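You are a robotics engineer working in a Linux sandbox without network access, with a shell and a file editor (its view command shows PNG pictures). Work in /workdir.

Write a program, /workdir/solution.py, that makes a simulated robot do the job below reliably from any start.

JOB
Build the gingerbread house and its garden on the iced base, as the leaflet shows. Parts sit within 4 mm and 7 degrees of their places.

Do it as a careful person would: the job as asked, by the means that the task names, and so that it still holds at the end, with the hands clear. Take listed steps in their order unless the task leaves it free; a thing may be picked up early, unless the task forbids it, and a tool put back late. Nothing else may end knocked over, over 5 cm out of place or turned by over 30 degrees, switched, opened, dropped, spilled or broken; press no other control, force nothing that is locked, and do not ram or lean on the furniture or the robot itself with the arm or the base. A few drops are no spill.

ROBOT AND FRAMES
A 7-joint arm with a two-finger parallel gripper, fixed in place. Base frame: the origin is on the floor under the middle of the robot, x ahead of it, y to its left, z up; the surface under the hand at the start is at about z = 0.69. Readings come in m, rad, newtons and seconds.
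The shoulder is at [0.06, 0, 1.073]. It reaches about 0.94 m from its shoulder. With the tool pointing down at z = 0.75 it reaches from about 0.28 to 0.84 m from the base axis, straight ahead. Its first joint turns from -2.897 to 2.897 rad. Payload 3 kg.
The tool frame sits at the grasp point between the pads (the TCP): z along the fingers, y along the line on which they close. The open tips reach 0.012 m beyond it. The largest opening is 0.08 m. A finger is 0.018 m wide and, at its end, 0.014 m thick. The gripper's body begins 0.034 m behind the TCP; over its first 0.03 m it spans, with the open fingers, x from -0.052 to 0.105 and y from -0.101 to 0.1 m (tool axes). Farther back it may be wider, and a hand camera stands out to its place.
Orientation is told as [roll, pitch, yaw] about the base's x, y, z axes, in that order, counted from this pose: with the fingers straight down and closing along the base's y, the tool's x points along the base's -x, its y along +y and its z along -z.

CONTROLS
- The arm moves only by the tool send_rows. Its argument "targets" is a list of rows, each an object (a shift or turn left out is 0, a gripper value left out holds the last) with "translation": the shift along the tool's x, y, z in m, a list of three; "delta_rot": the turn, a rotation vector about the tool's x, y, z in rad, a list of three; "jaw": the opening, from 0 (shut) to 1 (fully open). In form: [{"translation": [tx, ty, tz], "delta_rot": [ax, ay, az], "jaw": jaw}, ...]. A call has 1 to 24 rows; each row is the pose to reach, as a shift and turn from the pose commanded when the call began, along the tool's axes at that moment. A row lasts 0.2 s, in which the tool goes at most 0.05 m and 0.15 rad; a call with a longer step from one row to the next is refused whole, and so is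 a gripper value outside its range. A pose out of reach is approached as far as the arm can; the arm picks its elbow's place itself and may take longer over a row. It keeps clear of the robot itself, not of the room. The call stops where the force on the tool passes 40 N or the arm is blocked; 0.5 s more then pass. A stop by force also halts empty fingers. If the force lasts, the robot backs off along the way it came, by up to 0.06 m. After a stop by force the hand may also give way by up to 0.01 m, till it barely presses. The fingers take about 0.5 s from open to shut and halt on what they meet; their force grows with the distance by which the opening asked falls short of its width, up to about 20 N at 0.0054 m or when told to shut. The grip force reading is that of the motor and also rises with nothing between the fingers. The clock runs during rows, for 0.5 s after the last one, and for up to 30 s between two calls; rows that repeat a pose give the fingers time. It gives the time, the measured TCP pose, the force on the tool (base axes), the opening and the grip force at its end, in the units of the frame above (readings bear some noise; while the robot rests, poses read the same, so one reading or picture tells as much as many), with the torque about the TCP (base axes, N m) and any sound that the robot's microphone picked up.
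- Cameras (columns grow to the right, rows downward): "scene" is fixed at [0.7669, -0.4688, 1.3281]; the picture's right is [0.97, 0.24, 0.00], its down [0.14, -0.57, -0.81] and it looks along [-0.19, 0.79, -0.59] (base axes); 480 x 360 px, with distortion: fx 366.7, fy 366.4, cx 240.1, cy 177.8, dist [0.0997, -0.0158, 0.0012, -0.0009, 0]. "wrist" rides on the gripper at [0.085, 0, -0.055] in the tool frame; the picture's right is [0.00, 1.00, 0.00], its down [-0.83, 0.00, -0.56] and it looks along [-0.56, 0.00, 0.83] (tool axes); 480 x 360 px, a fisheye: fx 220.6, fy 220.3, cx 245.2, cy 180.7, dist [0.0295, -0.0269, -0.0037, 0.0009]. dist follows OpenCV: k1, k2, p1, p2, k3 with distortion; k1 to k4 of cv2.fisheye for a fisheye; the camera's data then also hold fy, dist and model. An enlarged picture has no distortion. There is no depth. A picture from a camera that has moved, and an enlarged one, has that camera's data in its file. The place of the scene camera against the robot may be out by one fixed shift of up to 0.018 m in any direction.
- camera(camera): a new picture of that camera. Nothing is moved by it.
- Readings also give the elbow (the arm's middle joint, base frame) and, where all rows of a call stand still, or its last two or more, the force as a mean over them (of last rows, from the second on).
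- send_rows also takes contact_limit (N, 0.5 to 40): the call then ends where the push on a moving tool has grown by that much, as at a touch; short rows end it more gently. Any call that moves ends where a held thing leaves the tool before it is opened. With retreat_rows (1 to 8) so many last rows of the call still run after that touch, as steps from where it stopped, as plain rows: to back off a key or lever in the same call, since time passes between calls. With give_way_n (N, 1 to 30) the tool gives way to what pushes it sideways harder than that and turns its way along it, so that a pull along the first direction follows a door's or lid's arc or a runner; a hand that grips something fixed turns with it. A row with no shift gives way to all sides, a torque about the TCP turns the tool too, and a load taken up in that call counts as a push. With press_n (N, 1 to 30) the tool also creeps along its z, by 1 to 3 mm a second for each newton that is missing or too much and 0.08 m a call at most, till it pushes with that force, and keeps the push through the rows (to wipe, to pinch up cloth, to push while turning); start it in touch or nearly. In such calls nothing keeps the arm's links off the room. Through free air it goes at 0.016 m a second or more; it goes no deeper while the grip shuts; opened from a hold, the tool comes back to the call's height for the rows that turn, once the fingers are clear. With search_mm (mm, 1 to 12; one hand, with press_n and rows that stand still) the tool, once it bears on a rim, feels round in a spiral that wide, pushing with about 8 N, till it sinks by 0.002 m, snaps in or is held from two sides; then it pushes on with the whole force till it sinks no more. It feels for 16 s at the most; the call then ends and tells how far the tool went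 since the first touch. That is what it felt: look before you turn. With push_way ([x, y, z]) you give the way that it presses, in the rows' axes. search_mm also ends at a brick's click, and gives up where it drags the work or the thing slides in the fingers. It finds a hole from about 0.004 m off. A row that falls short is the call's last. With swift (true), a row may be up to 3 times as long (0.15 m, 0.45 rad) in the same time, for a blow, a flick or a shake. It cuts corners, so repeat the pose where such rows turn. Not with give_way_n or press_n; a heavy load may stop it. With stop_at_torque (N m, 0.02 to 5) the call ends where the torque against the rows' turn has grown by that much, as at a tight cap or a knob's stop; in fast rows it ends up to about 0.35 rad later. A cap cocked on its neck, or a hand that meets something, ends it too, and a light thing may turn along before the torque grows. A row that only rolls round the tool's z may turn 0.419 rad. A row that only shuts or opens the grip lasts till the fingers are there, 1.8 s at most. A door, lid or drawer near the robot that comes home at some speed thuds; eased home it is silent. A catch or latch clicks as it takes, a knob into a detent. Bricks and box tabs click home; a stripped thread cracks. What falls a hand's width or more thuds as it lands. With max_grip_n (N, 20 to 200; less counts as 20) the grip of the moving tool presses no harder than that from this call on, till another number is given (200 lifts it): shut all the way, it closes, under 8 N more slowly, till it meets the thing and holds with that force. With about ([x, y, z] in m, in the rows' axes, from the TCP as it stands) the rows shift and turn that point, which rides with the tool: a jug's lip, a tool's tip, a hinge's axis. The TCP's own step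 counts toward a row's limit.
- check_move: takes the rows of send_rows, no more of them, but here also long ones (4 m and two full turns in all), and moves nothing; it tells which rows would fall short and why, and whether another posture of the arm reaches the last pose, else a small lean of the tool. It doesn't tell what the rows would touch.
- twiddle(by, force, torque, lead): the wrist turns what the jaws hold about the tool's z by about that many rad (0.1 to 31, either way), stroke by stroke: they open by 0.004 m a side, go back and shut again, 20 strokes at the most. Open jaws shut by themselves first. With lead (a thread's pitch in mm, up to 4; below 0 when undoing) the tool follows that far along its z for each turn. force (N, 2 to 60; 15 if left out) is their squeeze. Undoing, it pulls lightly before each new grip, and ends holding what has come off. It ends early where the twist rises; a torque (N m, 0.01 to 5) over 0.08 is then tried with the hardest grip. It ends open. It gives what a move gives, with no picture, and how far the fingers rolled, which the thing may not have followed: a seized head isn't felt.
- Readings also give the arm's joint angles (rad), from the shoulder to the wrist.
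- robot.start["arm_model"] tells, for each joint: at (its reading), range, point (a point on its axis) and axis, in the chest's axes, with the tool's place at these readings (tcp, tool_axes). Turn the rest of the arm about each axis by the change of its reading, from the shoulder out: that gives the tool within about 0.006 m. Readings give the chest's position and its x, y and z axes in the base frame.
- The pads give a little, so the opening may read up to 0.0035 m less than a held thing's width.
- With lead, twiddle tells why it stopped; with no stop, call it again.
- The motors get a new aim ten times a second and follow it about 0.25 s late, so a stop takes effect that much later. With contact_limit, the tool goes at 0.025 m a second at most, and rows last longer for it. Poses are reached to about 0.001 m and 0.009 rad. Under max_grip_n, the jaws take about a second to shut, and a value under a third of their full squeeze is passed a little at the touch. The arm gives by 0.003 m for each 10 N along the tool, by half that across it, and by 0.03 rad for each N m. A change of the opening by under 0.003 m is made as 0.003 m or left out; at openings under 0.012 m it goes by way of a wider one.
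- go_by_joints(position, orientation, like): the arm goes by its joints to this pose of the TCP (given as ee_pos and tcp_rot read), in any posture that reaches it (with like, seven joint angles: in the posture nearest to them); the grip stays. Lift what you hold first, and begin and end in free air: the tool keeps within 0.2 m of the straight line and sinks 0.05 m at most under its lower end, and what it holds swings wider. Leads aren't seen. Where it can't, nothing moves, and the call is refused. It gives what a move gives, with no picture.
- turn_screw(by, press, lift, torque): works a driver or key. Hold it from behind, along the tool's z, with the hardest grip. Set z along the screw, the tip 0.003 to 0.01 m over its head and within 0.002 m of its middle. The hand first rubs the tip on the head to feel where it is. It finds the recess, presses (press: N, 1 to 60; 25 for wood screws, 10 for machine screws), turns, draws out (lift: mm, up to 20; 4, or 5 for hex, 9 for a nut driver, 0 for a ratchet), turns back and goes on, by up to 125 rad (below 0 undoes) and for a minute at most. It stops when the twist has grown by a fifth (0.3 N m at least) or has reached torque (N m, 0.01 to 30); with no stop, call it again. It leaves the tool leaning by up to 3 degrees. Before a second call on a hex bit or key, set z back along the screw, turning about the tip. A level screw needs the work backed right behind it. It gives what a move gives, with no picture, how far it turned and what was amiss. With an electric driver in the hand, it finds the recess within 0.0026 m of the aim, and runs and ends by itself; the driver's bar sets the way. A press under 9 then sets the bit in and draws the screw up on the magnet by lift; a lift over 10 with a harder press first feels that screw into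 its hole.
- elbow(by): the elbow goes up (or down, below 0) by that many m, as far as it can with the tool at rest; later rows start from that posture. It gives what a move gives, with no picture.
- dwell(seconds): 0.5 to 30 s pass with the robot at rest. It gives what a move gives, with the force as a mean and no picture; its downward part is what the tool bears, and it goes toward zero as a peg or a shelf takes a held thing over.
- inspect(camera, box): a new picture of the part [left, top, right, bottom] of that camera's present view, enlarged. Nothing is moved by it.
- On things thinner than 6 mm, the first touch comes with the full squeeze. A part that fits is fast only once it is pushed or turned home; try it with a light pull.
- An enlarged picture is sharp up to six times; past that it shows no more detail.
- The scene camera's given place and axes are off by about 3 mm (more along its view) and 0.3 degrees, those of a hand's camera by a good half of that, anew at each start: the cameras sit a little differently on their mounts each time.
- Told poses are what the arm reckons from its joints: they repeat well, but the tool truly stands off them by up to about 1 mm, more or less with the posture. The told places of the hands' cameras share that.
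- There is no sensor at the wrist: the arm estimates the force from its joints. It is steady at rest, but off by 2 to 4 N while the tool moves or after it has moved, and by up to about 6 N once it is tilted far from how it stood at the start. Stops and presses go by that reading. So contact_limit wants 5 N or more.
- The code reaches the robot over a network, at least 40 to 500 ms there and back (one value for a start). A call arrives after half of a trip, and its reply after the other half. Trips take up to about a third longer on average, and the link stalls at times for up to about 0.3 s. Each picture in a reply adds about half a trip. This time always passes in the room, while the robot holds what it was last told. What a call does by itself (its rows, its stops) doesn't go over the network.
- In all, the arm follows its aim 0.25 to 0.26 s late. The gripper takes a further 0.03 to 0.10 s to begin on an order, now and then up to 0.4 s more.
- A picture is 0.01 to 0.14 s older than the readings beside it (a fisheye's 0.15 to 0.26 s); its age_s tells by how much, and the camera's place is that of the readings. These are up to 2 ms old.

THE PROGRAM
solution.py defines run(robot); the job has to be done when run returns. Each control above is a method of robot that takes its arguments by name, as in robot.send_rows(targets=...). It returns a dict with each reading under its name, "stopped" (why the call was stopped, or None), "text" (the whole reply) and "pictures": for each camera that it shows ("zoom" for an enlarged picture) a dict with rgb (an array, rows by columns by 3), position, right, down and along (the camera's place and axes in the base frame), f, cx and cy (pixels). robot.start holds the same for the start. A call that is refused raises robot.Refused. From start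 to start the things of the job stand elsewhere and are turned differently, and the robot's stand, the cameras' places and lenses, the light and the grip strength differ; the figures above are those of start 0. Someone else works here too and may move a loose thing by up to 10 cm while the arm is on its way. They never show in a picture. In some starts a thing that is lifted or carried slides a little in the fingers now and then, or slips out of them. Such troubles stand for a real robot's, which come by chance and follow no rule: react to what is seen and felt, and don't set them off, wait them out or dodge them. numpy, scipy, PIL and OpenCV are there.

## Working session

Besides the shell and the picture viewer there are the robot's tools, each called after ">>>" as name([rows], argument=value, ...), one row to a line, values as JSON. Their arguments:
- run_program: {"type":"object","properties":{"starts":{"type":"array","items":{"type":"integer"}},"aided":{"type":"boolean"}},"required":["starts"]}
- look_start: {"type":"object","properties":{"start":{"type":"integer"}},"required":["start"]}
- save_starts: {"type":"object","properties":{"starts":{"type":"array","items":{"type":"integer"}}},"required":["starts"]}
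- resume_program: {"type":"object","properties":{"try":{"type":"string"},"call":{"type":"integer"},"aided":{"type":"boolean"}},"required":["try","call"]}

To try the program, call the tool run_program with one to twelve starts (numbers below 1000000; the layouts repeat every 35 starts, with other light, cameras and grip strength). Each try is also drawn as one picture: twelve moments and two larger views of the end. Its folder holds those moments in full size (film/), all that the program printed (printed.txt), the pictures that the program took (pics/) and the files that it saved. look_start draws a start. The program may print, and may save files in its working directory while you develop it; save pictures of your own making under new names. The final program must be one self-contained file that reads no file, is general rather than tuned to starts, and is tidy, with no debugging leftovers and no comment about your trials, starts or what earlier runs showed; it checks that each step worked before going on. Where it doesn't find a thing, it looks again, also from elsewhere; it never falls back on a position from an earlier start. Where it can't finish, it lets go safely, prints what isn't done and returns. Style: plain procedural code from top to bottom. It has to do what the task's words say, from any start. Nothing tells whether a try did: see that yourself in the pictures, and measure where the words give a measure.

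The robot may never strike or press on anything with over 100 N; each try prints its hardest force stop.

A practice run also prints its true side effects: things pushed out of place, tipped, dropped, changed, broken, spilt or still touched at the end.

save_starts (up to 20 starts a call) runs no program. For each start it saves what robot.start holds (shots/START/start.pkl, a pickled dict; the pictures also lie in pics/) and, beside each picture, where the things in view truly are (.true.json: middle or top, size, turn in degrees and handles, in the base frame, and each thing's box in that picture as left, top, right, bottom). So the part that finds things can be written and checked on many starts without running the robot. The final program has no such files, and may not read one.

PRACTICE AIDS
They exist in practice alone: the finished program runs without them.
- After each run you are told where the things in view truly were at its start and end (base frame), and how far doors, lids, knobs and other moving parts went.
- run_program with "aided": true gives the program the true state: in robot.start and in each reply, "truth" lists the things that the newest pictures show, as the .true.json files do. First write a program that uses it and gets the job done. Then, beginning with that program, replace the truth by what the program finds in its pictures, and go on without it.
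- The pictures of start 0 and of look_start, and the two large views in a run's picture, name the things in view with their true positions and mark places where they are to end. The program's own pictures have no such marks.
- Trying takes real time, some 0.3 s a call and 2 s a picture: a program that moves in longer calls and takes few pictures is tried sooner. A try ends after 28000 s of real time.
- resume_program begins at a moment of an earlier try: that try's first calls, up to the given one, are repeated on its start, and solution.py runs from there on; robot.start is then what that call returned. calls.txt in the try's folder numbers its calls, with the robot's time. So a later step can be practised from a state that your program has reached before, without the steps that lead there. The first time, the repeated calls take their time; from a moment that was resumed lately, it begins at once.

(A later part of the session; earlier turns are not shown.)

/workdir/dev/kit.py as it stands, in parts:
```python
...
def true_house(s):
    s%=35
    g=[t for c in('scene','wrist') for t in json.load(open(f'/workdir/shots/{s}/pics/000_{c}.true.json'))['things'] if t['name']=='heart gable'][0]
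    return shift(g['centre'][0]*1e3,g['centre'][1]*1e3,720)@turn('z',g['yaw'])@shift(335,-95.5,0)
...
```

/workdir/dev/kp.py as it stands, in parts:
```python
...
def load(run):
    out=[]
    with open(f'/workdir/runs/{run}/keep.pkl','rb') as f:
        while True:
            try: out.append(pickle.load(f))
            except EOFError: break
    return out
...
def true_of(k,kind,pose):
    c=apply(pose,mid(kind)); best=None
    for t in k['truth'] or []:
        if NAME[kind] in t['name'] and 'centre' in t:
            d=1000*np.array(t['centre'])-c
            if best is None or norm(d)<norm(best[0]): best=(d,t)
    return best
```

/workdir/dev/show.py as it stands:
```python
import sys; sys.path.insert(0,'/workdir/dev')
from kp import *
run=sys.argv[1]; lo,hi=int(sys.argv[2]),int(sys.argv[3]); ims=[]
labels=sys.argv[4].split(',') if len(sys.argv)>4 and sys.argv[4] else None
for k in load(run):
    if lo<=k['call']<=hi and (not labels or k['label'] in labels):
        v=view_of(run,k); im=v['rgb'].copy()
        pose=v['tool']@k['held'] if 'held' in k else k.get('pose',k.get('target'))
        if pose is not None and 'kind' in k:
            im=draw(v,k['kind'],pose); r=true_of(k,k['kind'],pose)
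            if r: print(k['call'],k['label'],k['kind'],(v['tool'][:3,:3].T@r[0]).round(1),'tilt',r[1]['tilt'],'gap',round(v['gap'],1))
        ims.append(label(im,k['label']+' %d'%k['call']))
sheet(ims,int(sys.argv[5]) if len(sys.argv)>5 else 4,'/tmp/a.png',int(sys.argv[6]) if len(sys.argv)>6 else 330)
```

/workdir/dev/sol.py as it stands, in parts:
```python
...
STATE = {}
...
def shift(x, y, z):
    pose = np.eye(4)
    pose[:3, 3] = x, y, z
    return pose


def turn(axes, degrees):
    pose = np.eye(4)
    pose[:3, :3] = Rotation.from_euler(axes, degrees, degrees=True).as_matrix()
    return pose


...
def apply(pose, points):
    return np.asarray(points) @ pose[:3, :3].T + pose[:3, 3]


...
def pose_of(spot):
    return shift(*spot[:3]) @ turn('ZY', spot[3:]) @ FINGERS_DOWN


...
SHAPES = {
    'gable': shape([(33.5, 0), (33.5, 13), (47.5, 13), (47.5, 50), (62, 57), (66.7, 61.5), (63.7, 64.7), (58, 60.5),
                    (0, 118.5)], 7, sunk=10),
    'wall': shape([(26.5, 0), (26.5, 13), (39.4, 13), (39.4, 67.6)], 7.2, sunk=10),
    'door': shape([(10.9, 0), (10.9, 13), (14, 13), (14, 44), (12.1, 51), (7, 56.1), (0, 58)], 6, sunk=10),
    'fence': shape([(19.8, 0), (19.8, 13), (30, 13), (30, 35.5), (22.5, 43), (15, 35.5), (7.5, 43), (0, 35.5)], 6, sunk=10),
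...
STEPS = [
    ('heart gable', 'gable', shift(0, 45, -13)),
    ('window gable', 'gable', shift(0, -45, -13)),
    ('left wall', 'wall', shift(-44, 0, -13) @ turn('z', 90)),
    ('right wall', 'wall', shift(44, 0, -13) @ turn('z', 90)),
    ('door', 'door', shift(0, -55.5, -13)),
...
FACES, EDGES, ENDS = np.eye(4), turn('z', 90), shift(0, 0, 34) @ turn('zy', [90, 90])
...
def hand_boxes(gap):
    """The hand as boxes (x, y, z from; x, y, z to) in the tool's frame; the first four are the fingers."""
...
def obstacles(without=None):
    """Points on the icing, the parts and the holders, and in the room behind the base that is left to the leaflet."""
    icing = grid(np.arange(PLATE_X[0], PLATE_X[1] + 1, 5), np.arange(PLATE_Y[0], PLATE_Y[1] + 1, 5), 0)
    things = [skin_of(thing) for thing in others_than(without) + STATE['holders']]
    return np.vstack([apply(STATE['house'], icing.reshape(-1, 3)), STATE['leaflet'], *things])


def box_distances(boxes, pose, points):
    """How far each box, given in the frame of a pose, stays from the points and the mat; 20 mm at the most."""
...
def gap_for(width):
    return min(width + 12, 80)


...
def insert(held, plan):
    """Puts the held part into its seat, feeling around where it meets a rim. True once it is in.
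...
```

>>> run_program(starts=[0,1,5], aided=true)

```text
start 0: the program ran to its end; ended at 966 s after 688 calls; force stops 0; side effects: none; picture: runs/014_start0/film.png
truly, at the start (base frame, m): heart gable middle [0.402, 0.579, 0.762], turned -45.0 degrees; window gable middle [0.434, 0.441, 0.762], turned -45.0 degrees; house wall middle [0.307, 0.484, 0.736], turned -45.0 degrees; fence piece middle [0.257, 0.434, 0.724], turned -45.0 degrees; tree foot middle [0.788, 0.208, 0.736], turned -45.0 degrees; house wall middle [0.374, 0.381, 0.736], turned -45.0 degrees; fence piece middle [0.328, 0.335, 0.724], turned -45.0 degrees; tree foot middle [0.851, 0.144, 0.736], turned -45.0 degrees; chocolate door middle [0.505, 0.498, 0.731], turned -45.0 degrees; tree top middle [0.742, 0.162, 0.739], turned -45.0 degrees; candy post middle [0.911, 0.084, 0.737], turned -45.0 degrees; roof panel middle [0.664, 0.077, 0.714], turned -45.0 degrees; tree top middle [0.805, 0.098, 0.739], turned -45.0 degrees; candy post middle [0.865, 0.038, 0.737], turned -45.0 degrees; roof panel middle [0.745, -0.004, 0.714], turned -45.0 degrees; red gumdrop middle [0.515, 0.063, 0.716], turned -45.0 degrees
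truly, at the end (base frame, m): heart gable middle [0.604, 0.307, 0.767], turned -45.0 degrees; window gable middle [0.54, 0.243, 0.767], turned -45.0 degrees; house wall middle [0.603, 0.244, 0.741], turned -135.0 degrees; fence piece middle [0.552, 0.128, 0.729], turned -45.0 degrees; tree foot middle [0.653, 0.215, 0.741], turned -45.0 degrees; fence piece middle [0.425, 0.255, 0.729], turned -45.0 degrees; tree foot middle [0.512, 0.356, 0.741], turned -45.0 degrees; chocolate door middle [0.533, 0.235, 0.736], turned -45.0 degrees; tree top middle [0.654, 0.215, 0.757], turned -135.0 degrees; candy post middle [0.514, 0.166, 0.742], turned 41.0 degrees; roof panel middle [0.545, 0.303, 0.805], turned -45.0 degrees; tree top middle [0.512, 0.356, 0.757], turned -135.0 degrees; candy post middle [0.463, 0.217, 0.742], turned -75.0 degrees; roof panel middle [0.599, 0.249, 0.805], turned -45.0 degrees; red gumdrop middle [0.459, 0.296, 0.721], turned -107.0 degrees; yellow gumdrop middle [0.508, 0.211, 0.721], turned 94.0 degrees
The house and its garden are built.

start 1: the program ran to its end; ended at 480 s after 337 calls; force stops 0; side effects: none; picture: runs/014_start1/film.png
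truly, at the start (base frame, m): heart gable middle [0.594, 0.025, 0.762], turned -90.0 degrees; window gable middle [0.519, -0.095, 0.762], turned -90.0 degrees; house wall middle [0.459, 0.025, 0.736], turned -90.0 degrees; fence piece middle [0.389, 0.025, 0.724], turned -90.0 degrees; tree foot middle [0.604, -0.51, 0.736], turned -90.0 degrees; house wall middle [0.434, -0.095, 0.736], turned -90.0 degrees; fence piece middle [0.369, -0.095, 0.724], turned -90.0 degrees; tree foot middle [0.604, -0.6, 0.736], turned -90.0 degrees; chocolate door middle [0.609, -0.105, 0.731], turned -90.0 degrees; tree top middle [0.539, -0.51, 0.739], turned -90.0 degrees; candy post middle [0.604, -0.685, 0.737], turned -90.0 degrees; roof panel middle [0.424, -0.515, 0.714], turned -90.0 degrees; tree top middle [0.539, -0.6, 0.739], turned -90.0 degrees; candy post middle [0.539, -0.685, 0.737], turned -90.0 degrees; roof panel middle [0.424, -0.63, 0.714], turned -90.0 degrees; red gumdrop middle [0.309, -0.42, 0.716], turned -90.0 degrees
truly, at the end (base frame, m): heart gable middle [0.544, -0.311, 0.767], turned -90.0 degrees; window gable middle [0.453, -0.31, 0.767], turned -90.0 degrees; house wall middle [0.499, -0.266, 0.741], turned 179.0 degrees; fence piece middle [0.389, 0.025, 0.724], turned -90.0 degrees; tree foot middle [0.604, -0.51, 0.736], turned -90.0 degrees; house wall middle [0.499, -0.354, 0.741], turned 0.0 degrees; fence piece middle [0.369, -0.095, 0.724], turned -90.0 degrees; tree foot middle [0.604, -0.6, 0.736], turned -90.0 degrees; chocolate door middle [0.422, -0.351, 0.723], turned -177.0 degrees; tree top middle [0.539, -0.51, 0.739], turned -90.0 degrees; candy post middle [0.604, -0.685, 0.737], turned -90.0 degrees; roof panel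 middle [0.424, -0.515, 0.714], turned -90.0 degrees; tree top middle [0.539, -0.6, 0.739], turned -90.0 degrees; candy post middle [0.539, -0.685, 0.737], turned -90.0 degrees; roof panel middle [0.424, -0.63, 0.714], turned -90.0 degrees; red gumdrop middle [0.309, -0.42, 0.716], turned -90.0 degrees
Not done: door, left tree foot, right tree foot, left tree top, right tree top, left roof panel, right roof panel, ridge stick, red gumdrop, yellow gumdrop, purple gumdrop, left post, right post, left fence, right fence

start 5: the program ran to its end; ended at 891 s after 662 calls; force stops 0; side effects: none; picture: runs/014_start5/film.png
truly, at the start (base frame, m): heart gable middle [0.402, 0.579, 0.762], turned -45.0 degrees; window gable middle [0.434, 0.441, 0.762], turned -45.0 degrees; house wall middle [0.307, 0.484, 0.736], turned -45.0 degrees; fence piece middle [0.257, 0.434, 0.724], turned -45.0 degrees; tree foot middle [0.788, 0.208, 0.736], turned -45.0 degrees; house wall middle [0.374, 0.381, 0.736], turned -45.0 degrees; fence piece middle [0.328, 0.335, 0.724], turned -45.0 degrees; tree foot middle [0.851, 0.144, 0.736], turned -45.0 degrees; chocolate door middle [0.505, 0.498, 0.731], turned -45.0 degrees; tree top middle [0.742, 0.162, 0.739], turned -45.0 degrees; candy post middle [0.911, 0.084, 0.737], turned -45.0 degrees; roof panel middle [0.664, 0.077, 0.714], turned -45.0 degrees; tree top middle [0.805, 0.098, 0.739], turned -45.0 degrees; candy post middle [0.865, 0.038, 0.737], turned -45.0 degrees; roof panel middle [0.745, -0.004, 0.714], turned -45.0 degrees; red gumdrop middle [0.515, 0.063, 0.716], turned -45.0 degrees
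truly, at the end (base frame, m): heart gable middle [0.604, 0.307, 0.767], turned -45.0 degrees; window gable middle [0.54, 0.243, 0.767], turned -45.0 degrees; house wall middle [0.541, 0.306, 0.741], turned -135.0 degrees; fence piece middle [0.552, 0.128, 0.729], turned -45.0 degrees; tree foot middle [0.653, 0.215, 0.741], turned -45.0 degrees; fence piece middle [0.425, 0.255, 0.729], turned -45.0 degrees; tree foot middle [0.512, 0.356, 0.741], turned -45.0 degrees; chocolate door middle [0.533, 0.236, 0.736], turned -45.0 degrees; tree top middle [0.653, 0.215, 0.757], turned -135.0 degrees; candy post middle [0.514, 0.166, 0.742], turned 40.0 degrees; roof panel middle [0.598, 0.248, 0.805], turned -45.0 degrees; tree top middle [0.512, 0.356, 0.757], turned -135.0 degrees; candy post middle [0.463, 0.217, 0.742], turned -77.0 degrees; roof panel middle [0.545, 0.302, 0.805], turned -45.0 degrees; red gumdrop middle [0.458, 0.296, 0.721], turned -118.0 degrees; yellow gumdrop middle [0.508, 0.211, 0.721], turned 83.0 degrees
The house and its garden are built.
```

```bash
cd /workdir; sed -n '/===== door/,$p' runs/014_start1/log.txt | cut -c1-260 | head -70
```

```text
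===== door 0 227.2
plan 1 14.9 [10.   8.2] 28 [ 0. 11. 38.] [ 598. -106.  740.  178.   30.] [ 432. -311.  745.  180.   30.] final
look 1 0.77 [ 0.45  0.23  0.   -0.   -0.   42.  ]
plan 1 13.9 [10.   8.2] 28 [ 0. 11. 38.] [ 598. -106.  740.  180.   30.] [ 432. -311.  745.  180.   30.] final
there 0.92 89
grip [ 0.    0.08 -0.37  0.   -0.   -3.  ] 26.599999999999998 [0.016, 0.782, -0.379, 2.293, -0.719, -0.559, -2.595]
  #193 send_rows: stopped in row 16: the held thing left the tool; the command {'heard': 'thud'}
LOST 253.9 [ -0. -89.  73.]
unwind [-1.89  0.56  0.76  2.62 -0.99 -0.14 -3.4 ] [ 393. -309. 1060.] [-2.698, 1.203, 1.909, 2.58, -1.035, 0.913, -3.255]
unwound [ 368. -286. 1072.] [-0.726, -0.386, -0.019, 2.471, -0.01, 1.056, -0.777]
door [0.18, 0.46, 0.19, 0.16, 0.14, 0.13, 0.14, 0.1, 0.23, 0.22, 0.1, 0.09, 0.21, 0.24, 0.19, 0.12]
found [[  0.99   0.11  -0.    47.23]
 [ -0.11   0.99   0.   -84.67]
 [  0.    -0.     1.   -18.  ]]
===== door 1 286.3
plan 1 16.5 [9.1 8.2] 28 [ 0. 11. 38.] [ 403. -357.  740.  173.   30.] [ 432. -311.  745.  180.   30.] final
look 1 0.65 [  5.85  -0.95  -0.    -0.    -0.   -25.  ]
plan 1 15.8 [9.1 8.2] 28 [ 0. 11. 38.] [ 401. -362.  740.  172.   30.] [ 432. -311.  745.  180.   30.] final
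there 0.3 91
grip [ 0.23 -0.26 -0.58  1.    1.    3.  ] 0.0 [-1.304, 0.731, 0.175, 2.377, -0.983, -0.405, -3.199]
PICK FAILED [ 0.23 -0.26 -0.58  1.    1.    3.  ] 0.0
===== door 2 312.0
unwind [-1.42  0.64  0.24  2.44 -1.11 -0.36 -3.12] [ 383. -360. 1061.] [-2.728, 1.094, 1.871, 2.51, -1.012, 0.833, -3.22]
unwound [ 340. -313. 1073.] [-0.813, -0.391, -0.023, 2.475, -0.012, 1.052, -0.777]
plan 1 16.9 [9.1 8.2] 28 [ 0. 11. 38.] [ 401. -362.  740.  172.   30.] [ 432. -311.  745.  180.   30.] final
look 1 0.33 [ -1.46   0.54   0.     0.     0.   298.  ]
  #237 check: row 3, 4 (row 3: joint 7 at its end (1 is at the shoulder); short by 0.014 m and 1
  #238 check: row 3 (row 3: joint 2, 7 at its end (1 is at the shoulder); short by 0.022 m and 1
  #239 check: row 3 (row 3: joint 7 at its end (1 is at the shoulder); short by 0.016 m and 1.76
door [0.38, 0.41, 0.24, 0.14, 0.69, 0.21, 0.16, 0.14, 0.8, 0.19, 0.15, 0.26, 0.91, 0.31, 0.22, 0.16]
found [[ -0.05  -0.02   1.    13.4 ]
 [  1.     0.05   0.05 -77.12]
 [ -0.05   1.     0.01   1.75]]
===== door 3 337.3
no plan 0
no plan 0
unwind [-1.04  0.19  0.69  2.39 -0.96  0.95 -0.77] [ 472. -240. 1061.] [-1.089, -0.208, 0.731, 2.325, -0.531, 1.091, -1.215]
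unwound [ 423. -211. 1072.] [-0.532, -0.389, 0.003, 2.475, 0.003, 1.052, -0.787]
look 4 0.81 [  0.04   0.94  -0.96   5.    -7.   -35.  ]
no plan 0
no plan 0
===== door 4 364.4
no plan 0
no plan 0
unwind [-0.92  0.42  0.3   2.1  -0.44  0.86 -0.56] [ 486. -335. 1061.] [-0.922, 0.098, 0.332, 1.955, -0.237, 1.281, -0.759]
unwound [ 390. -260. 1073.] [-0.642, -0.387, -0.021, 2.471, -0.014, 1.058, -0.771]
look 4 0.77 [-0.12 -0.03  0.06  1.    1.   35.  ]
no plan 0
no plan 0
===== door 5 390.6
no plan 0
no plan 0
unwind [-0.93  0.53  0.3   2.05 -0.46  0.83 -0.43] [ 488. -344. 1060.] [-0.948, 0.131, 0.346, 1.911, -0.222, 1.309, -0.644]
unwound [ 388. -262. 1073.] [-0.649, -0.391, -0.024, 2.475, -0.009, 1.054, -0.78]
look 4 0.81 [ -0.17   0.24  -0.19   5.     4.   -43.  ]
no plan 0
no plan 0
===== door 6 417.1
no plan 0
no plan 0
unwind [-0.96  0.54  0.32  2.04 -0.47  0.84 -0.41] [ 488. -345. 1059.] [-0.976, 0.141, 0.374, 1.902, -0.227, 1.319, -0.634]
unwound [ 387. -264. 1073.] [-0.658, -0.387, -0.019, 2.471, -0.01, 1.058, -0.78]
look 4 0.72 [-0.41  0.68  0.22 10.    5.   18.  ]
no plan 0
no plan 0
===== door 7 443.2
no plan 0
no plan 0
unwind [-0.96  0.54  0.32  2.04 -0.47  0.83 -0.4 ] [ 489. -344. 1060.] [-0.976, 0.136, 0.374, 1.906, -0.223, 1.312, -0.628]
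unwound [ 387. -262. 1073.] [-0.656, -0.389, -0.017, 2.475, -0.012, 1.054, -0.778]
```

```bash
cd /workdir && cat runs/014_start0/log.txt | cut -c1-200 | head -150
```

```text
gable [0.89, 0.11, 0.58, 0.17]
wall [0.63, 0.18, 0.49, 0.16]
door [0.48, 0.08, 0.16, 0.12]
fence [0.81, 0.76, 0.26, 0.27]
tree foot [0.75, 0.75, 0.34, 0.3]
tree top [0.61, 0.52, 0.09]
roof panel [0.64, 0.63, 0.18, 0.17]
ridge stick [0.73, 0.41, 0.39, 0.22]
post [0.82, 0.8]
red gumdrop [0.91]
yellow gumdrop [0.66]
purple gumdrop [0.9]
===== heart gable 0 65.6
plan 1 0.0 [10.5 10.5] 8 [ 0.  0. 95.] [403. 580. 796. 135.   0.] [604. 307. 801. 135.   0.] final
look 1 1.0 [-0.52 -0.66  0.   -0.   -0.   -2.  ]
plan 1 0.0 [10.5 10.5] 8 [ 0.  0. 95.] [402. 580. 796. 135.   0.] [604. 307. 801. 135.   0.] final
there 0.99 147
grip [ 0.12 -0.01  0.25 -2.    2.   -3.  ] 7.5 [0.908, 0.763, 0.145, 1.691, -0.157, 0.7, -1.225]
carried 7.5 [0.421, 0.557, 0.098, 1.929, -0.087, 0.66, -1.78]
base [-0.07 -0.23  0.    0.   -0.    1.  ] 529 538
lower (0, 0) [-0.2  0.6  0.1] False [-1.3, -0.5, 2.6] 7.5
base [ 0.02  0.23  0.    0.   -0.    1.  ] 572 572
there 1.0 323
===== window gable 0 120.0
plan 1 0.0 [10.5 10.5] 8 [ 0.  0. 95.] [435. 442. 796. 135.   0.] [540. 244. 801. 135.   0.] final
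look 1 0.99 [-0.65 -1.09  0.   -0.   -0.   -5.  ]
plan 1 0.0 [10.5 10.5] 8 [ 0.  0. 95.] [434. 442. 796. 135.   0.] [540. 244. 801. 135.   0.] final
there 0.97 148
grip [ 0.09  0.32  0.27  2.   -0.    1.  ] 7.5 [0.691, 0.552, 0.169, 2.096, -0.183, 0.504, -1.36]
carried 7.5 [0.347, 0.367, 0.115, 2.264, -0.086, 0.513, -1.826]
base [ 0.06  0.05  0.    0.   -0.    1.  ] 433 440
lower (0, 0) [-0.1  0.2 -0.1] False [-1.1, 0.3, 1.9] 7.5
base [-0.15  0.24  0.    0.   -0.    1.  ] 453 453
there 0.97 310
===== left wall 0 154.3
plan 1 1.6 [10.4 10.3] 8 [ 0.  0. 60.] [374. 382. 761. 135.   0.] [541. 307. 766.  45.  -0.] final
look 1 0.99 [-0.46 -0.59  0.   -0.   -0.   -2.  ]
plan 1 1.6 [10.4 10.3] 8 [ 0.  0. 60.] [373. 381. 761. 135.   0.] [541. 307. 766.  45.  -0.] final
there 0.99 178
grip [-0.06 -0.29  0.56  1.    7.    1.  ] 7.3 [0.595, 0.503, 0.229, 2.361, -0.393, 0.307, -1.183]
carried 6.6 [0.469, 0.375, 0.096, 2.143, -0.058, 0.634, 0.342]
base [-0.39  0.02  0.    0.   -0.    0.  ] 397 405
  #134 send_rows: stopped in row 4: the force on the tool changed by as much a {}
lower (0, 0) [ 1.2  0.7 31.6] True [-1.1, 1.1, -0.1] 6.6
  #140 send_rows: stopped in row 15: the force on the tool changed by as much  {}
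lower (0, -6) [ 4.  -4.2 33.6] True [-2.5, 0.7, 2.1] 6.6
  #146 send_rows: stopped in row 8: the force on the tool changed by as much a {}
lower (0, 0) [-0.4  0.4 32. ] True [-1.1, 0.7, 0.8] 6.6
  #152 send_rows: stopped in row 7: the force on the tool changed by as much a {}
lower (0, 1.3) [-0.6  1.3 31.6] True [-0.4, 0.2, 0.7] 6.6
  #157 send_rows: stopped in row 4: the force on the tool changed by as much a {}
lower (0, -1.3) [ 0.7 -1.5 32.9] True [0.4, -0.1, 0.7] 6.6
  #160 send_rows: stopped in row 17: the force on the tool changed by as much  {}
lower (2, 0) [ 1.4  1.7 20.4] True [-0.9, -0.8, 0.8] 6.6
base [-0.2  0.   0.   0.  -0.   1. ] 357 357
there 0.99 90
===== right wall 0 225.8
plan 1 1.7 [10.4  7.5] 8 [ 0.  0. 56.] [307. 484. 757. 135.   0.] [603. 244. 763.  45.  -0.] final
look 1 0.99 [-0.37 -0.75  0.    0.    0.    2.  ]
plan 1 1.1 [10.4  7.5] 8 [ 0.  0. 56.] [306. 484. 757. 135.   0.] [603. 244. 763.  45.  -0.] final
there 0.99 201
grip [ 0.27 -0.01 -0.15  5.    7.   -3.  ] 7.5 [0.599, 0.646, 0.442, 2.168, -0.632, 0.456, -0.819]
carried 7.5 [0.216, 0.443, 0.209, 2.049, -0.147, 0.667, 0.257]
base [-0.27  0.09  0.    0.   -0.    1.  ] 354 357
  #192 send_rows: stopped in row 15: the force on the tool changed by as much  {}
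lower (0, 0) [ 0.3 -0.  -0.2] True [-0.1, -0.5, 2.0] 7.5
base [-0.18  0.1   0.    0.   -0.    1.  ] 328 328
there 0.97 78
===== door 0 274.3
plan 1 11.4 [10.   8.2] 28 [ 0. 11. 38.] [498. 491. 739. 224.  30.] [525. 229. 744. 225.  30.] final
look 1 0.86 [ 0.65  0.62  0.   -0.   -0.   29.  ]
plan 1 10.3 [10.   8.2] 28 [ 0. 11. 38.] [497. 491. 739. 225.  30.] [525. 229. 744. 225.  30.] final
there 0.93 91
grip [ 0.48  0.22  0.02 -3.   -1.    5.  ] 26.8 [0.377, 0.915, 0.37, 1.777, -1.801, 0.171, -1.632]
carried 26.8 [0.33, 0.562, -0.087, 2.531, -0.644, -0.504, -3.005]
base [-0.97  0.26  0.    0.   -0.    2.  ] 243 247
  #226 send_rows: stopped in row 6: the force on the tool changed by as much a {}
lower (0, 0) [ 0.9 -0.9 12.1] True [-2.0, -1.0, 3.1] 26.8
  #229 send_rows: stopped in row 16: the force on the tool changed by as much  {}
lower (0, -6) [-4.5 -4.5 12.2] True [-1.2, -1.0, 4.0] 26.8
lower (0, 0) [-0.2  0.1 -0.4] False [0.0, -2.3, 0.9] 26.8
unwind [ 0.36  0.6  -0.12  2.5  -0.66 -0.52 -2.98] [ 513.  217. 1059.] [-1.573, 0.679, 1.957, 2.539, -0.878, 0.524, -2.908]
unwound [ 439.  182. 1072.] [0.438, -0.384, 0.009, 2.471, 0.007, 1.056, -0.789]
base [-0.2  -0.09  0.    0.   -0.    1.  ] 336 336
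there 0.74 119
===== left tree foot 0 343.4
plan 1 5.7 [ 9.9 10. ] 6 [ 0.  0. 48.] [852. 145. 750. 135.  22.] [512. 357. 754. 135.  22.] final
look 1 0.99 [-0.57 -0.56  0.   -0.   -0.   -0.  ]
plan 1 5.2 [10. 10.] 6 [ 0.  0. 48.] [852. 145. 750. 135.  22.] [512. 357. 754. 135.  22.] final
there 0.96 139
grip [ 0.07  0.17  0.07  2.    2.   -1.  ] 5.6 [0.194, 1.229, 0.056, 0.995, -0.546, 0.777, -1.78]
carried 5.6 [0.595, 0.567, 0.129, 2.063, -0.808, 0.648, -0.969]
base [-0.77 -0.16  0.    0.   -0.    2.  ] 179 181
lower (0, 0) [-0.4 -0.5 -0. ] False [-2.2, -2.2, 4.0] 5.6
base [-0.46 -0.2   0.    0.   -0.    1.  ] 228 231
there 0.94 270
===== right tree foot 0 385.0
plan 1 2.5 [ 8. 10.] 6 [ 0.  0. 48.] [789. 209. 750. 135.   0.] [653. 215. 755. 135.   0.] final
look 1 1.0 [-0.59 -0.88  0.    0.    0.    9.  ]
plan 1 2.7 [ 8. 10.] 6 [ 0.  0. 48.] [788. 208. 750. 135.   0.] [653. 215. 755. 135.   0.] final
there 0.99 133
grip [ 0.01  0.63  0.73 -1.    2.    0.  ] 5.7 [0.11, 1.14, 0.258, 1.136, -0.304, 0.901, -1.944]
carried 5.7 [0.077, 0.689, 0.276, 1.876, -0.307, 0.616, -1.813]
base [ 0.24 -0.76  0.    0.   -0.    2.  ] 195 226
lower (0, 0) [0.2 0.9 0.1] False [-1.9, -1.3, 3.5] 5.7
base [-0.29 -0.3   0.    0.   -0.    2.  ] 206 208
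there 0.94 280
===== left tree top 0 425.7
plan 1 2.6 [10.  8.] 6 [ 0.  0. 63.] [806.  99. 765. 135.   0.] [512. 357. 782.  45.  -0.] final
look 1 0.99 [-1.56 -0.56  0.   -0.   -0.   -1.  ]
plan 1 2.5 [10.  8.] 6 [ 0.  0. 63.] [805.  99. 765. 135.   0.] [512. 357. 782.  45.  -0.] final
there 0.95 86
grip [-0.68  0.22 -0.16 -0.    5.   -1.  ] 5.5 [-0.045, 1.08, 0.262, 1.206, -0.304, 0.888, -2.082]
carried 5.5 [0.429, 0.407, 0.237, 2.124, -0.159, 0.632, -0.014]
base [-0.44  0.08  0.    0.   -0.    1.  ] 263 264
lower (0, 0) [-0.2 -0.7  8.4] False [0.6, 0.4, 1.2] 5.5
base [-0.15 -0.28  0.    0.   -0.    1.  ] 264 267
there 0.97 155
===== right tree top 0 473.9
plan 1 1.7 [10.  8.] 6 [ 0.  0. 63.] [743. 162. 765. 135.   0.] [653. 215. 783.  45.  -0.] final
look 1 0.99 [-1.8  -0.83  0.    0.    0.    6.  ]
plan 1 1.1 [10.  8.] 6 [ 0.  0. 63.] [741. 163. 765. 135.   0.] [653. 215. 783.  45.  -0.] final
there 0.99 112
grip [ 0.4   0.69 -0.67  2.    5.   -3.  ] 5.5 [-0.079, 0.939, 0.374, 1.522, -0.447, 0.759, -1.878]
carried 5.5 [0.161, 0.536, 0.197, 1.899, -0.154, 0.728, -0.342]
base [-0.51 -0.06  0.    0.   -0.    1.  ] 259 263
  #364 send_rows: stopped in row 8: the force on the tool changed by as much a {}
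lower (0, 0) [ 0.4  0.6 24.7] True [1.4, -0.2, 0.2] 5.5
lower (0, 0) [-0.   0.   9.1] False [1.0, -0.4, 0.9] 5.5
base [-0.17  0.18  0.    0.   -0.    1.  ] 258 260
there 0.95 154
===== left roof panel 0 526.0
plan 1 0.6 [8.4 8.4] 22 [ 0.  0. 24.] [666.  78. 726. 135.   0.] [541. 307. 816. 135.  45.] final
look 1 1.0 [-1.43 -0.73  0.    0.    0.    3.  ]
plan 1 0.0 [8.4 8.4] 22 [ 0.  0. 24.] [664.  78. 726. 135.   0.] [541. 307. 816. 135.  45.] final
there 1.0 210
grip [ 0.2  -0.06 -0.68 -3.    3.   -6.  ] 21.1 [-0.246, 0.824, 0.356, 1.892, -0.55, 0.524, -1.874]
carried 21.1 [0.363, 0.517, 0.412, 2.075, -1.26, 1.068, -0.696]
base [-0.77 -0.08  0.    0.   -0.    4.  ] 154 154
lower (0, 0) [ 0.8 -0.3  0.7] False [-0.5, -1.0, 0.1] 21.1
base [-0.36 -0.21  0.    0.   -0.    2.  ] 260 260
there 0.93 211
===== right roof panel 0 568.0
plan 1 0.0 [8.4 8.4] 22 [ 0.  0. 24.] [746.  -4. 726. 135.   0.] [603. 245. 816. 135. -45.] final
look 1 1.0 [-1.23  0.17  0.    0.    0.    3.  ]
plan 1 0.0 [8.4 8.4] 22 [ 0.  0. 24.] [746.  -3. 726. 135.   0.] [603. 245. 816. 135. -45.] final
there 1.0 232
grip [-0.08  0.28 -0.16 -5.    3.   -5.  ] 21.1 [-0.274, 0.977, 0.307, 1.55, -0.419, 0.681, -2.126]
carried 21.1 [-0.361, 0.841, 0.71, 1.724, 0.164, 1.154, -2.18]
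base [ 0.64 -0.32  0.    0.   -0.   -3.  ] 109 147
```

```bash
cd /workdir && python3 dev/show.py 014_start0 110 170 gripped,lead,'lead scene',after 2 420; cp /tmp/a.png /tmp/b.png; python3 dev/show.py 014_start1 185 275 gripped,survey,look,pregrasp 5 270; sed -n '185,196p' runs/014_start1/calls.txt | cut -c1-200
```

```text
115 after gable [ 0.9  0.5 -1.1] tilt 0 gap 80.0
126 gripped wall [ 0.7  0.1 -0.6] tilt 0 gap 7.3
129 lead wall [ 1.2 -1.6 19.2] tilt 1 gap 6.6
130 lead scene wall [ 1.2 -1.6 19.2] tilt 1 gap 6.6
166 after wall [ 0.5 -0.7 -0.6] tilt 0 gap 80.0
187 pregrasp door [-0.1 -1.4  0.3] tilt 0 gap 40.0
191 gripped door [-0.4 -0.1 -0. ] tilt 0 gap 26.6
219 look door [ 0.9 -8.9 -2.5] tilt 90 gap 79.9
222 pregrasp door [  2.  -14.8  -1.9] tilt 90 gap 40.0
225 gripped door [  2.7 -13.4  11.2] tilt 90 gap 0.0
235 look door [  5.5 -13.8  10.1] tilt 90 gap 79.9
252 look door [ 1.9  0.1 -1.1] tilt 90 gap 79.9
256 look door [-2.1  0.6 -0. ] tilt 90 gap 79.9
259 look door [ 0.1  2.1 -0.6] tilt 90 gap 79.9
262 look door [ 0.4  2.1 -0.5] tilt 90 gap 79.9
269 look door [ 1.2 -0.3 -0.1] tilt 90 gap 79.9
273 look door [-0.9  0.7  0.5] tilt 90 gap 79.9
185 238.0 s check_move
186 242.4 s send_rows
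187 242.5 s inspect
188 244.9 s send_rows
189 245.9 s send_rows
190 247.7 s send_rows
191 247.7 s inspect
192 249.3 s send_rows
193 253.9 s send_rows
194 255.0 s send_rows
195 256.6 s send_rows
196 257.9 s elbow
```

View /tmp/b.png

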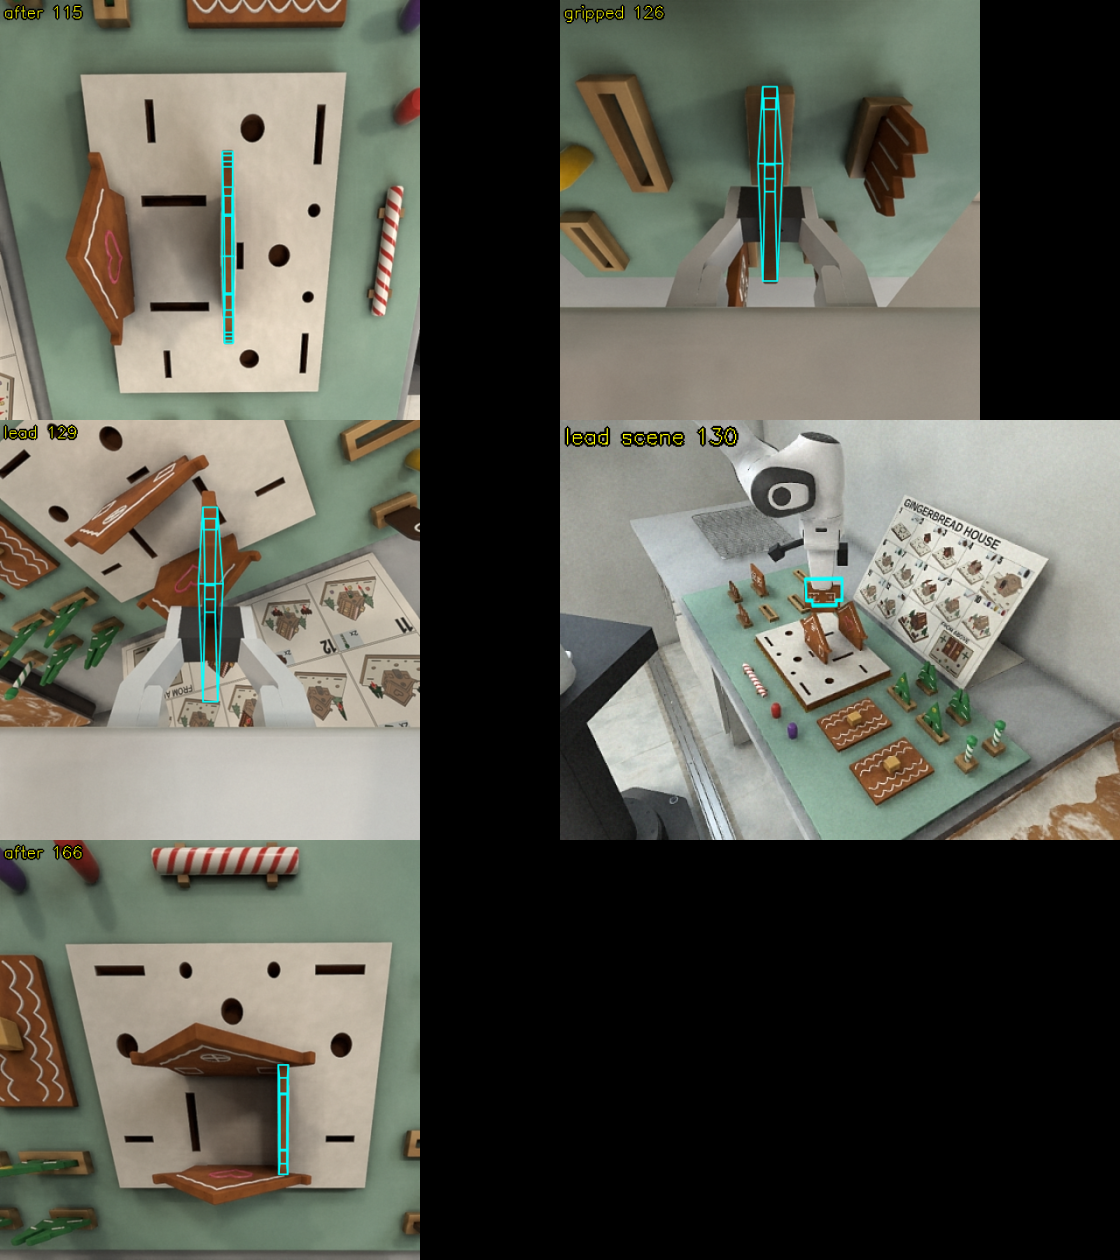

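View /tmp/a.png

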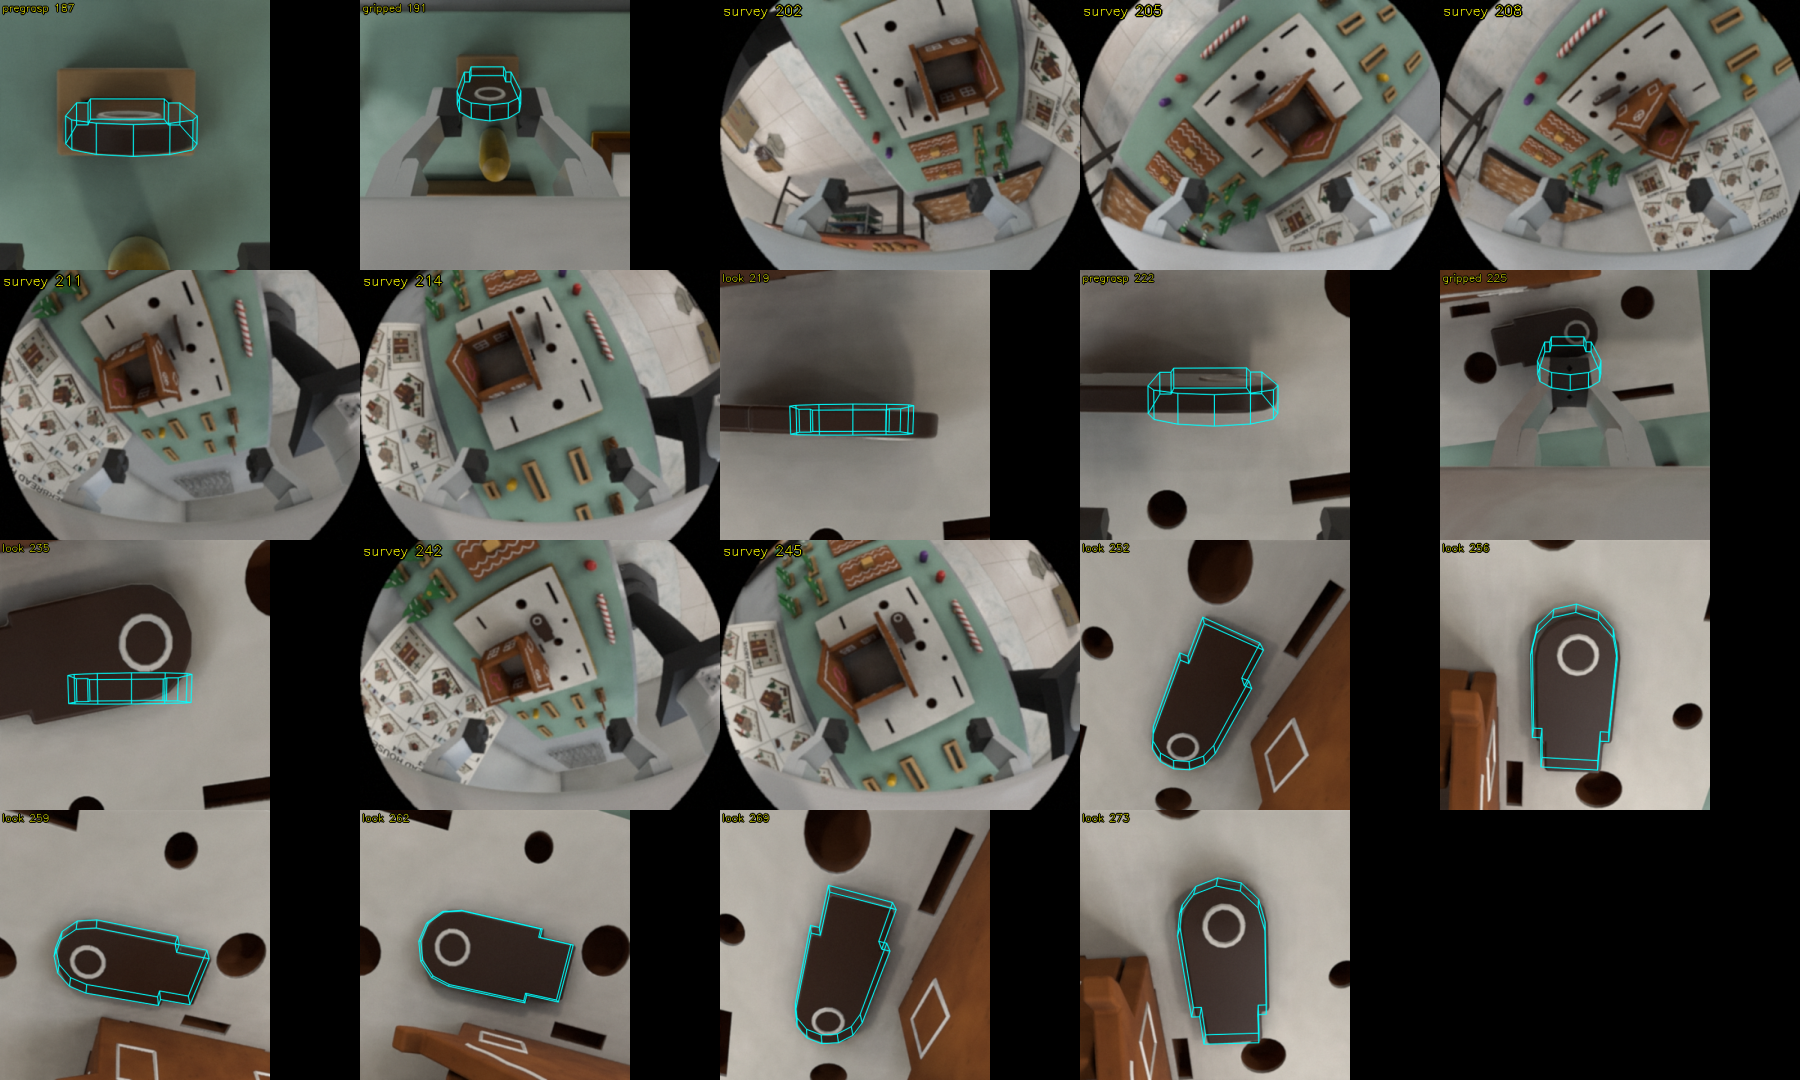

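```bash
cd /workdir && cat > dev/slips.py <<'X'
import sys; sys.path.insert(0,'/workdir/dev')
from kp import *
n=0
for run in sys.argv[1:]:
    run=run.rstrip('/').split('/')[-1]
    try: K=load(run)
    except Exception: continue
    first=None
    for k in K:
        if k['label'] in('gripped','lead'):
            pose=k['view']['tool']@k['held']
            r=true_of(k,k['kind'],pose)
            want=np.degrees(np.arccos(min(1,pose[2,2])))
            cur=(k['view']['tool'][:3,:3].T@r[0],r[1]['tilt']-want) if r and norm(r[0])<40 else None
            if k['label']=='gripped': first=cur
            if k['label']=='lead' and cur and first:
                n+=1
                if norm(cur[0]-first[0])>2.2 or abs(cur[1]-first[1])>1.6 or norm(cur[0])>3 or abs(cur[1])>2.1:
                    print(run,k['call'],'t',round(k['time']),'%-12s'%k['kind'],first[0].round(1),round(first[1],1),'->',cur[0].round(1),round(cur[1],1),'gravity',(-k['view']['tool'][2,:3]).round(1),'gap',round(k['view']['gap'],1))
print(n,'carries')
X
python3 dev/slips.py runs/014_*; grep -h "=====" runs/014_start{0,5}/log.txt | awk '$(NF-1)>0'; grep -h "there" runs/014_start{0,5}/log.txt | sort -k2 -n | head -8;  grep -h "^base" runs/014_start{0,5}/log.txt | awk '{print $(NF-1)/$NF, $0}' | sort -n | head -5
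cat > /tmp/d.py <<'X'
import sys; sys.path.insert(0,'/workdir/dev')
from kit import *
H=STATE['house']=true_house(0);STATE['aim']=pose_of([450,100,950,0,0])
STATE['holders']=[];STATE['leaflet']=np.zeros((0,3))
def setup(n): STATE['parts']=[dict(kind=k,pose=H@p,place=p) for _,k,p in STEPS[:n]]
def table(n,frame,width,zs,xs,tilts,lift=0,spin=0):
    setup(n);_,kind,place=STEPS[n];pose=shift(0,0,lift)@H@place@turn('z',spin)
    pts=np.vstack([obstacles(),apply(pose,SHAPES[kind]['skin'])])
    for z in zs:
        o=[]
        for x in xs:
            for t in tilts:
                d=box_distances(hand_boxes(gap_for(width)),pose@frame@pose_of([x,0,z,0,t]),pts)
                o.append('x%d t%d f%.1f b%.1f(%d)'%(x,t,d[:4].min(),d[4:].min(),4+d[4:].argmin()))
        print(STEPS[n][0],z,' | '.join(o))
table(2,FACES,8,(42,46,50,54,58),(0,),(0,12,-12))
table(3,FACES,8,(42,46,50,54,58),(0,),(0,12,-12))
table(4,EDGES,28,(30,32,34,38),(-9,-11),(30,38,46))
table(4,EDGES,28,(30,32,34,38),(9,11),(-30,-38,-46))
X
python3 /tmp/d.py
```

```text
014_start0 129 t 175 wall         [ 0.7  0.1 -0.6] -0.1 -> [ 1.2 -1.6 19.2] 1.0 gravity [-0.  0.  1.] gap 6.6
014_start5 397 t 532 roof panel   [-1.3 -0.1  1.3] -0.2 -> [ 0.5 -0.3  2.7] -2.9 gravity [0.7 0.  0.7] gap 21.0
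014_start5 458 t 609 red gumdrop  [-0.2  0.5  1.1] -0.3 -> [1.9 0.7 2. ] -0.2 gravity [ 0.2 -0.   1. ] gap 16.5
38 carries
there 0.74 119
there 0.74 69
there 0.76 263
there 0.8 451
there 0.81 206
there 0.81 211
there 0.83 501
there 0.83 76
0.741497 base [ 0.64 -0.32  0.    0.   -0.   -3.  ] 109 147
0.750988 base [-1.26 -0.05  0.    0.   -0.    3.  ] 190 253
0.820652 base [-0.6  -0.11  0.    0.   -0.    4.  ] 151 184
0.862832 base [ 0.24 -0.76  0.    0.   -0.    2.  ] 195 226
0.863388 base [-0.97  0.44 -0.    0.   -0.    3.  ] 158 183
left wall 42 x0 t0 f6.4 b0.0(7) | x0 t12 f6.4 b0.0(6) | x0 t-12 f6.4 b0.0(6)
left wall 46 x0 t0 f6.4 b1.2(7) | x0 t12 f6.4 b0.0(6) | x0 t-12 f6.4 b0.0(6)
left wall 50 x0 t0 f6.4 b3.5(7) | x0 t12 f6.4 b0.0(6) | x0 t-12 f6.4 b0.0(6)
left wall 54 x0 t0 f6.4 b6.2(7) | x0 t12 f6.4 b0.2(7) | x0 t-12 f6.4 b2.6(6)
left wall 58 x0 t0 f6.4 b8.9(7) | x0 t12 f6.4 b2.3(7) | x0 t-12 f6.4 b5.0(5)
right wall 42 x0 t0 f6.4 b0.0(7) | x0 t12 f6.4 b0.0(6) | x0 t-12 f6.4 b0.0(6)
right wall 46 x0 t0 f6.4 b0.4(7) | x0 t12 f6.4 b0.0(6) | x0 t-12 f6.4 b0.0(6)
right wall 50 x0 t0 f6.4 b3.2(7) | x0 t12 f6.4 b0.0(6) | x0 t-12 f6.4 b0.0(6)
right wall 54 x0 t0 f6.4 b6.0(7) | x0 t12 f6.4 b0.1(7) | x0 t-12 f6.4 b2.6(6)
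right wall 58 x0 t0 f6.4 b8.8(7) | x0 t12 f6.4 b2.4(7) | x0 t-12 f6.4 b5.0(5)
door 30 x-9 t30 f0.0 b0.0(4) | x-9 t38 f0.0 b0.0(4) | x-9 t46 f0.0 b0.0(4) | x-11 t30 f0.0 b0.0(4) | x-11 t38 f0.0 b0.0(4) | x-11 t46 f0.0 b0.0(4)
door 32 x-9 t30 f0.0 b0.0(4) | x-9 t38 f0.0 b0.0(4) | x-9 t46 f0.0 b0.0(4) | x-11 t30 f0.0 b0.0(4) | x-11 t38 f0.0 b0.0(4) | x-11 t46 f0.0 b0.0(4)
door 34 x-9 t30 f0.0 b0.0(4) | x-9 t38 f0.0 b0.0(4) | x-9 t46 f0.0 b0.0(4) | x-11 t30 f0.0 b0.0(4) | x-11 t38 f0.0 b0.0(4) | x-11 t46 f0.0 b0.0(4)
door 38 x-9 t30 f0.0 b0.0(4) | x-9 t38 f0.0 b0.0(4) | x-9 t46 f0.0 b0.0(4) | x-11 t30 f0.0 b0.0(4) | x-11 t38 f0.0 b0.0(4) | x-11 t46 f0.0 b0.0(4)
door 30 x9 t-30 f0.0 b0.0(4) | x9 t-38 f0.0 b0.0(7) | x9 t-46 f0.0 b-10.1(8) | x11 t-30 f0.0 b0.0(4) | x11 t-38 f0.0 b0.0(7) | x11 t-46 f0.0 b-10.1(8)
door 32 x9 t-30 f0.0 b0.0(4) | x9 t-38 f0.0 b0.0(7) | x9 t-46 f0.0 b-8.1(8) | x11 t-30 f0.0 b0.0(4) | x11 t-38 f0.0 b0.0(7) | x11 t-46 f0.0 b-8.1(8)
door 34 x9 t-30 f0.0 b0.0(4) | x9 t-38 f0.0 b0.0(7) | x9 t-46 f0.0 b-6.1(8) | x11 t-30 f0.0 b0.0(4) | x11 t-38 f0.0 b0.0(7) | x11 t-46 f0.0 b-6.1(8)
door 38 x9 t-30 f0.0 b0.0(4) | x9 t-38 f0.0 b0.0(7) | x9 t-46 f0.0 b-2.1(8) | x11 t-30 f0.0 b0.0(4) | x11 t-38 f0.0 b0.0(7) | x11 t-46 f0.0 b-2.1(8)
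```

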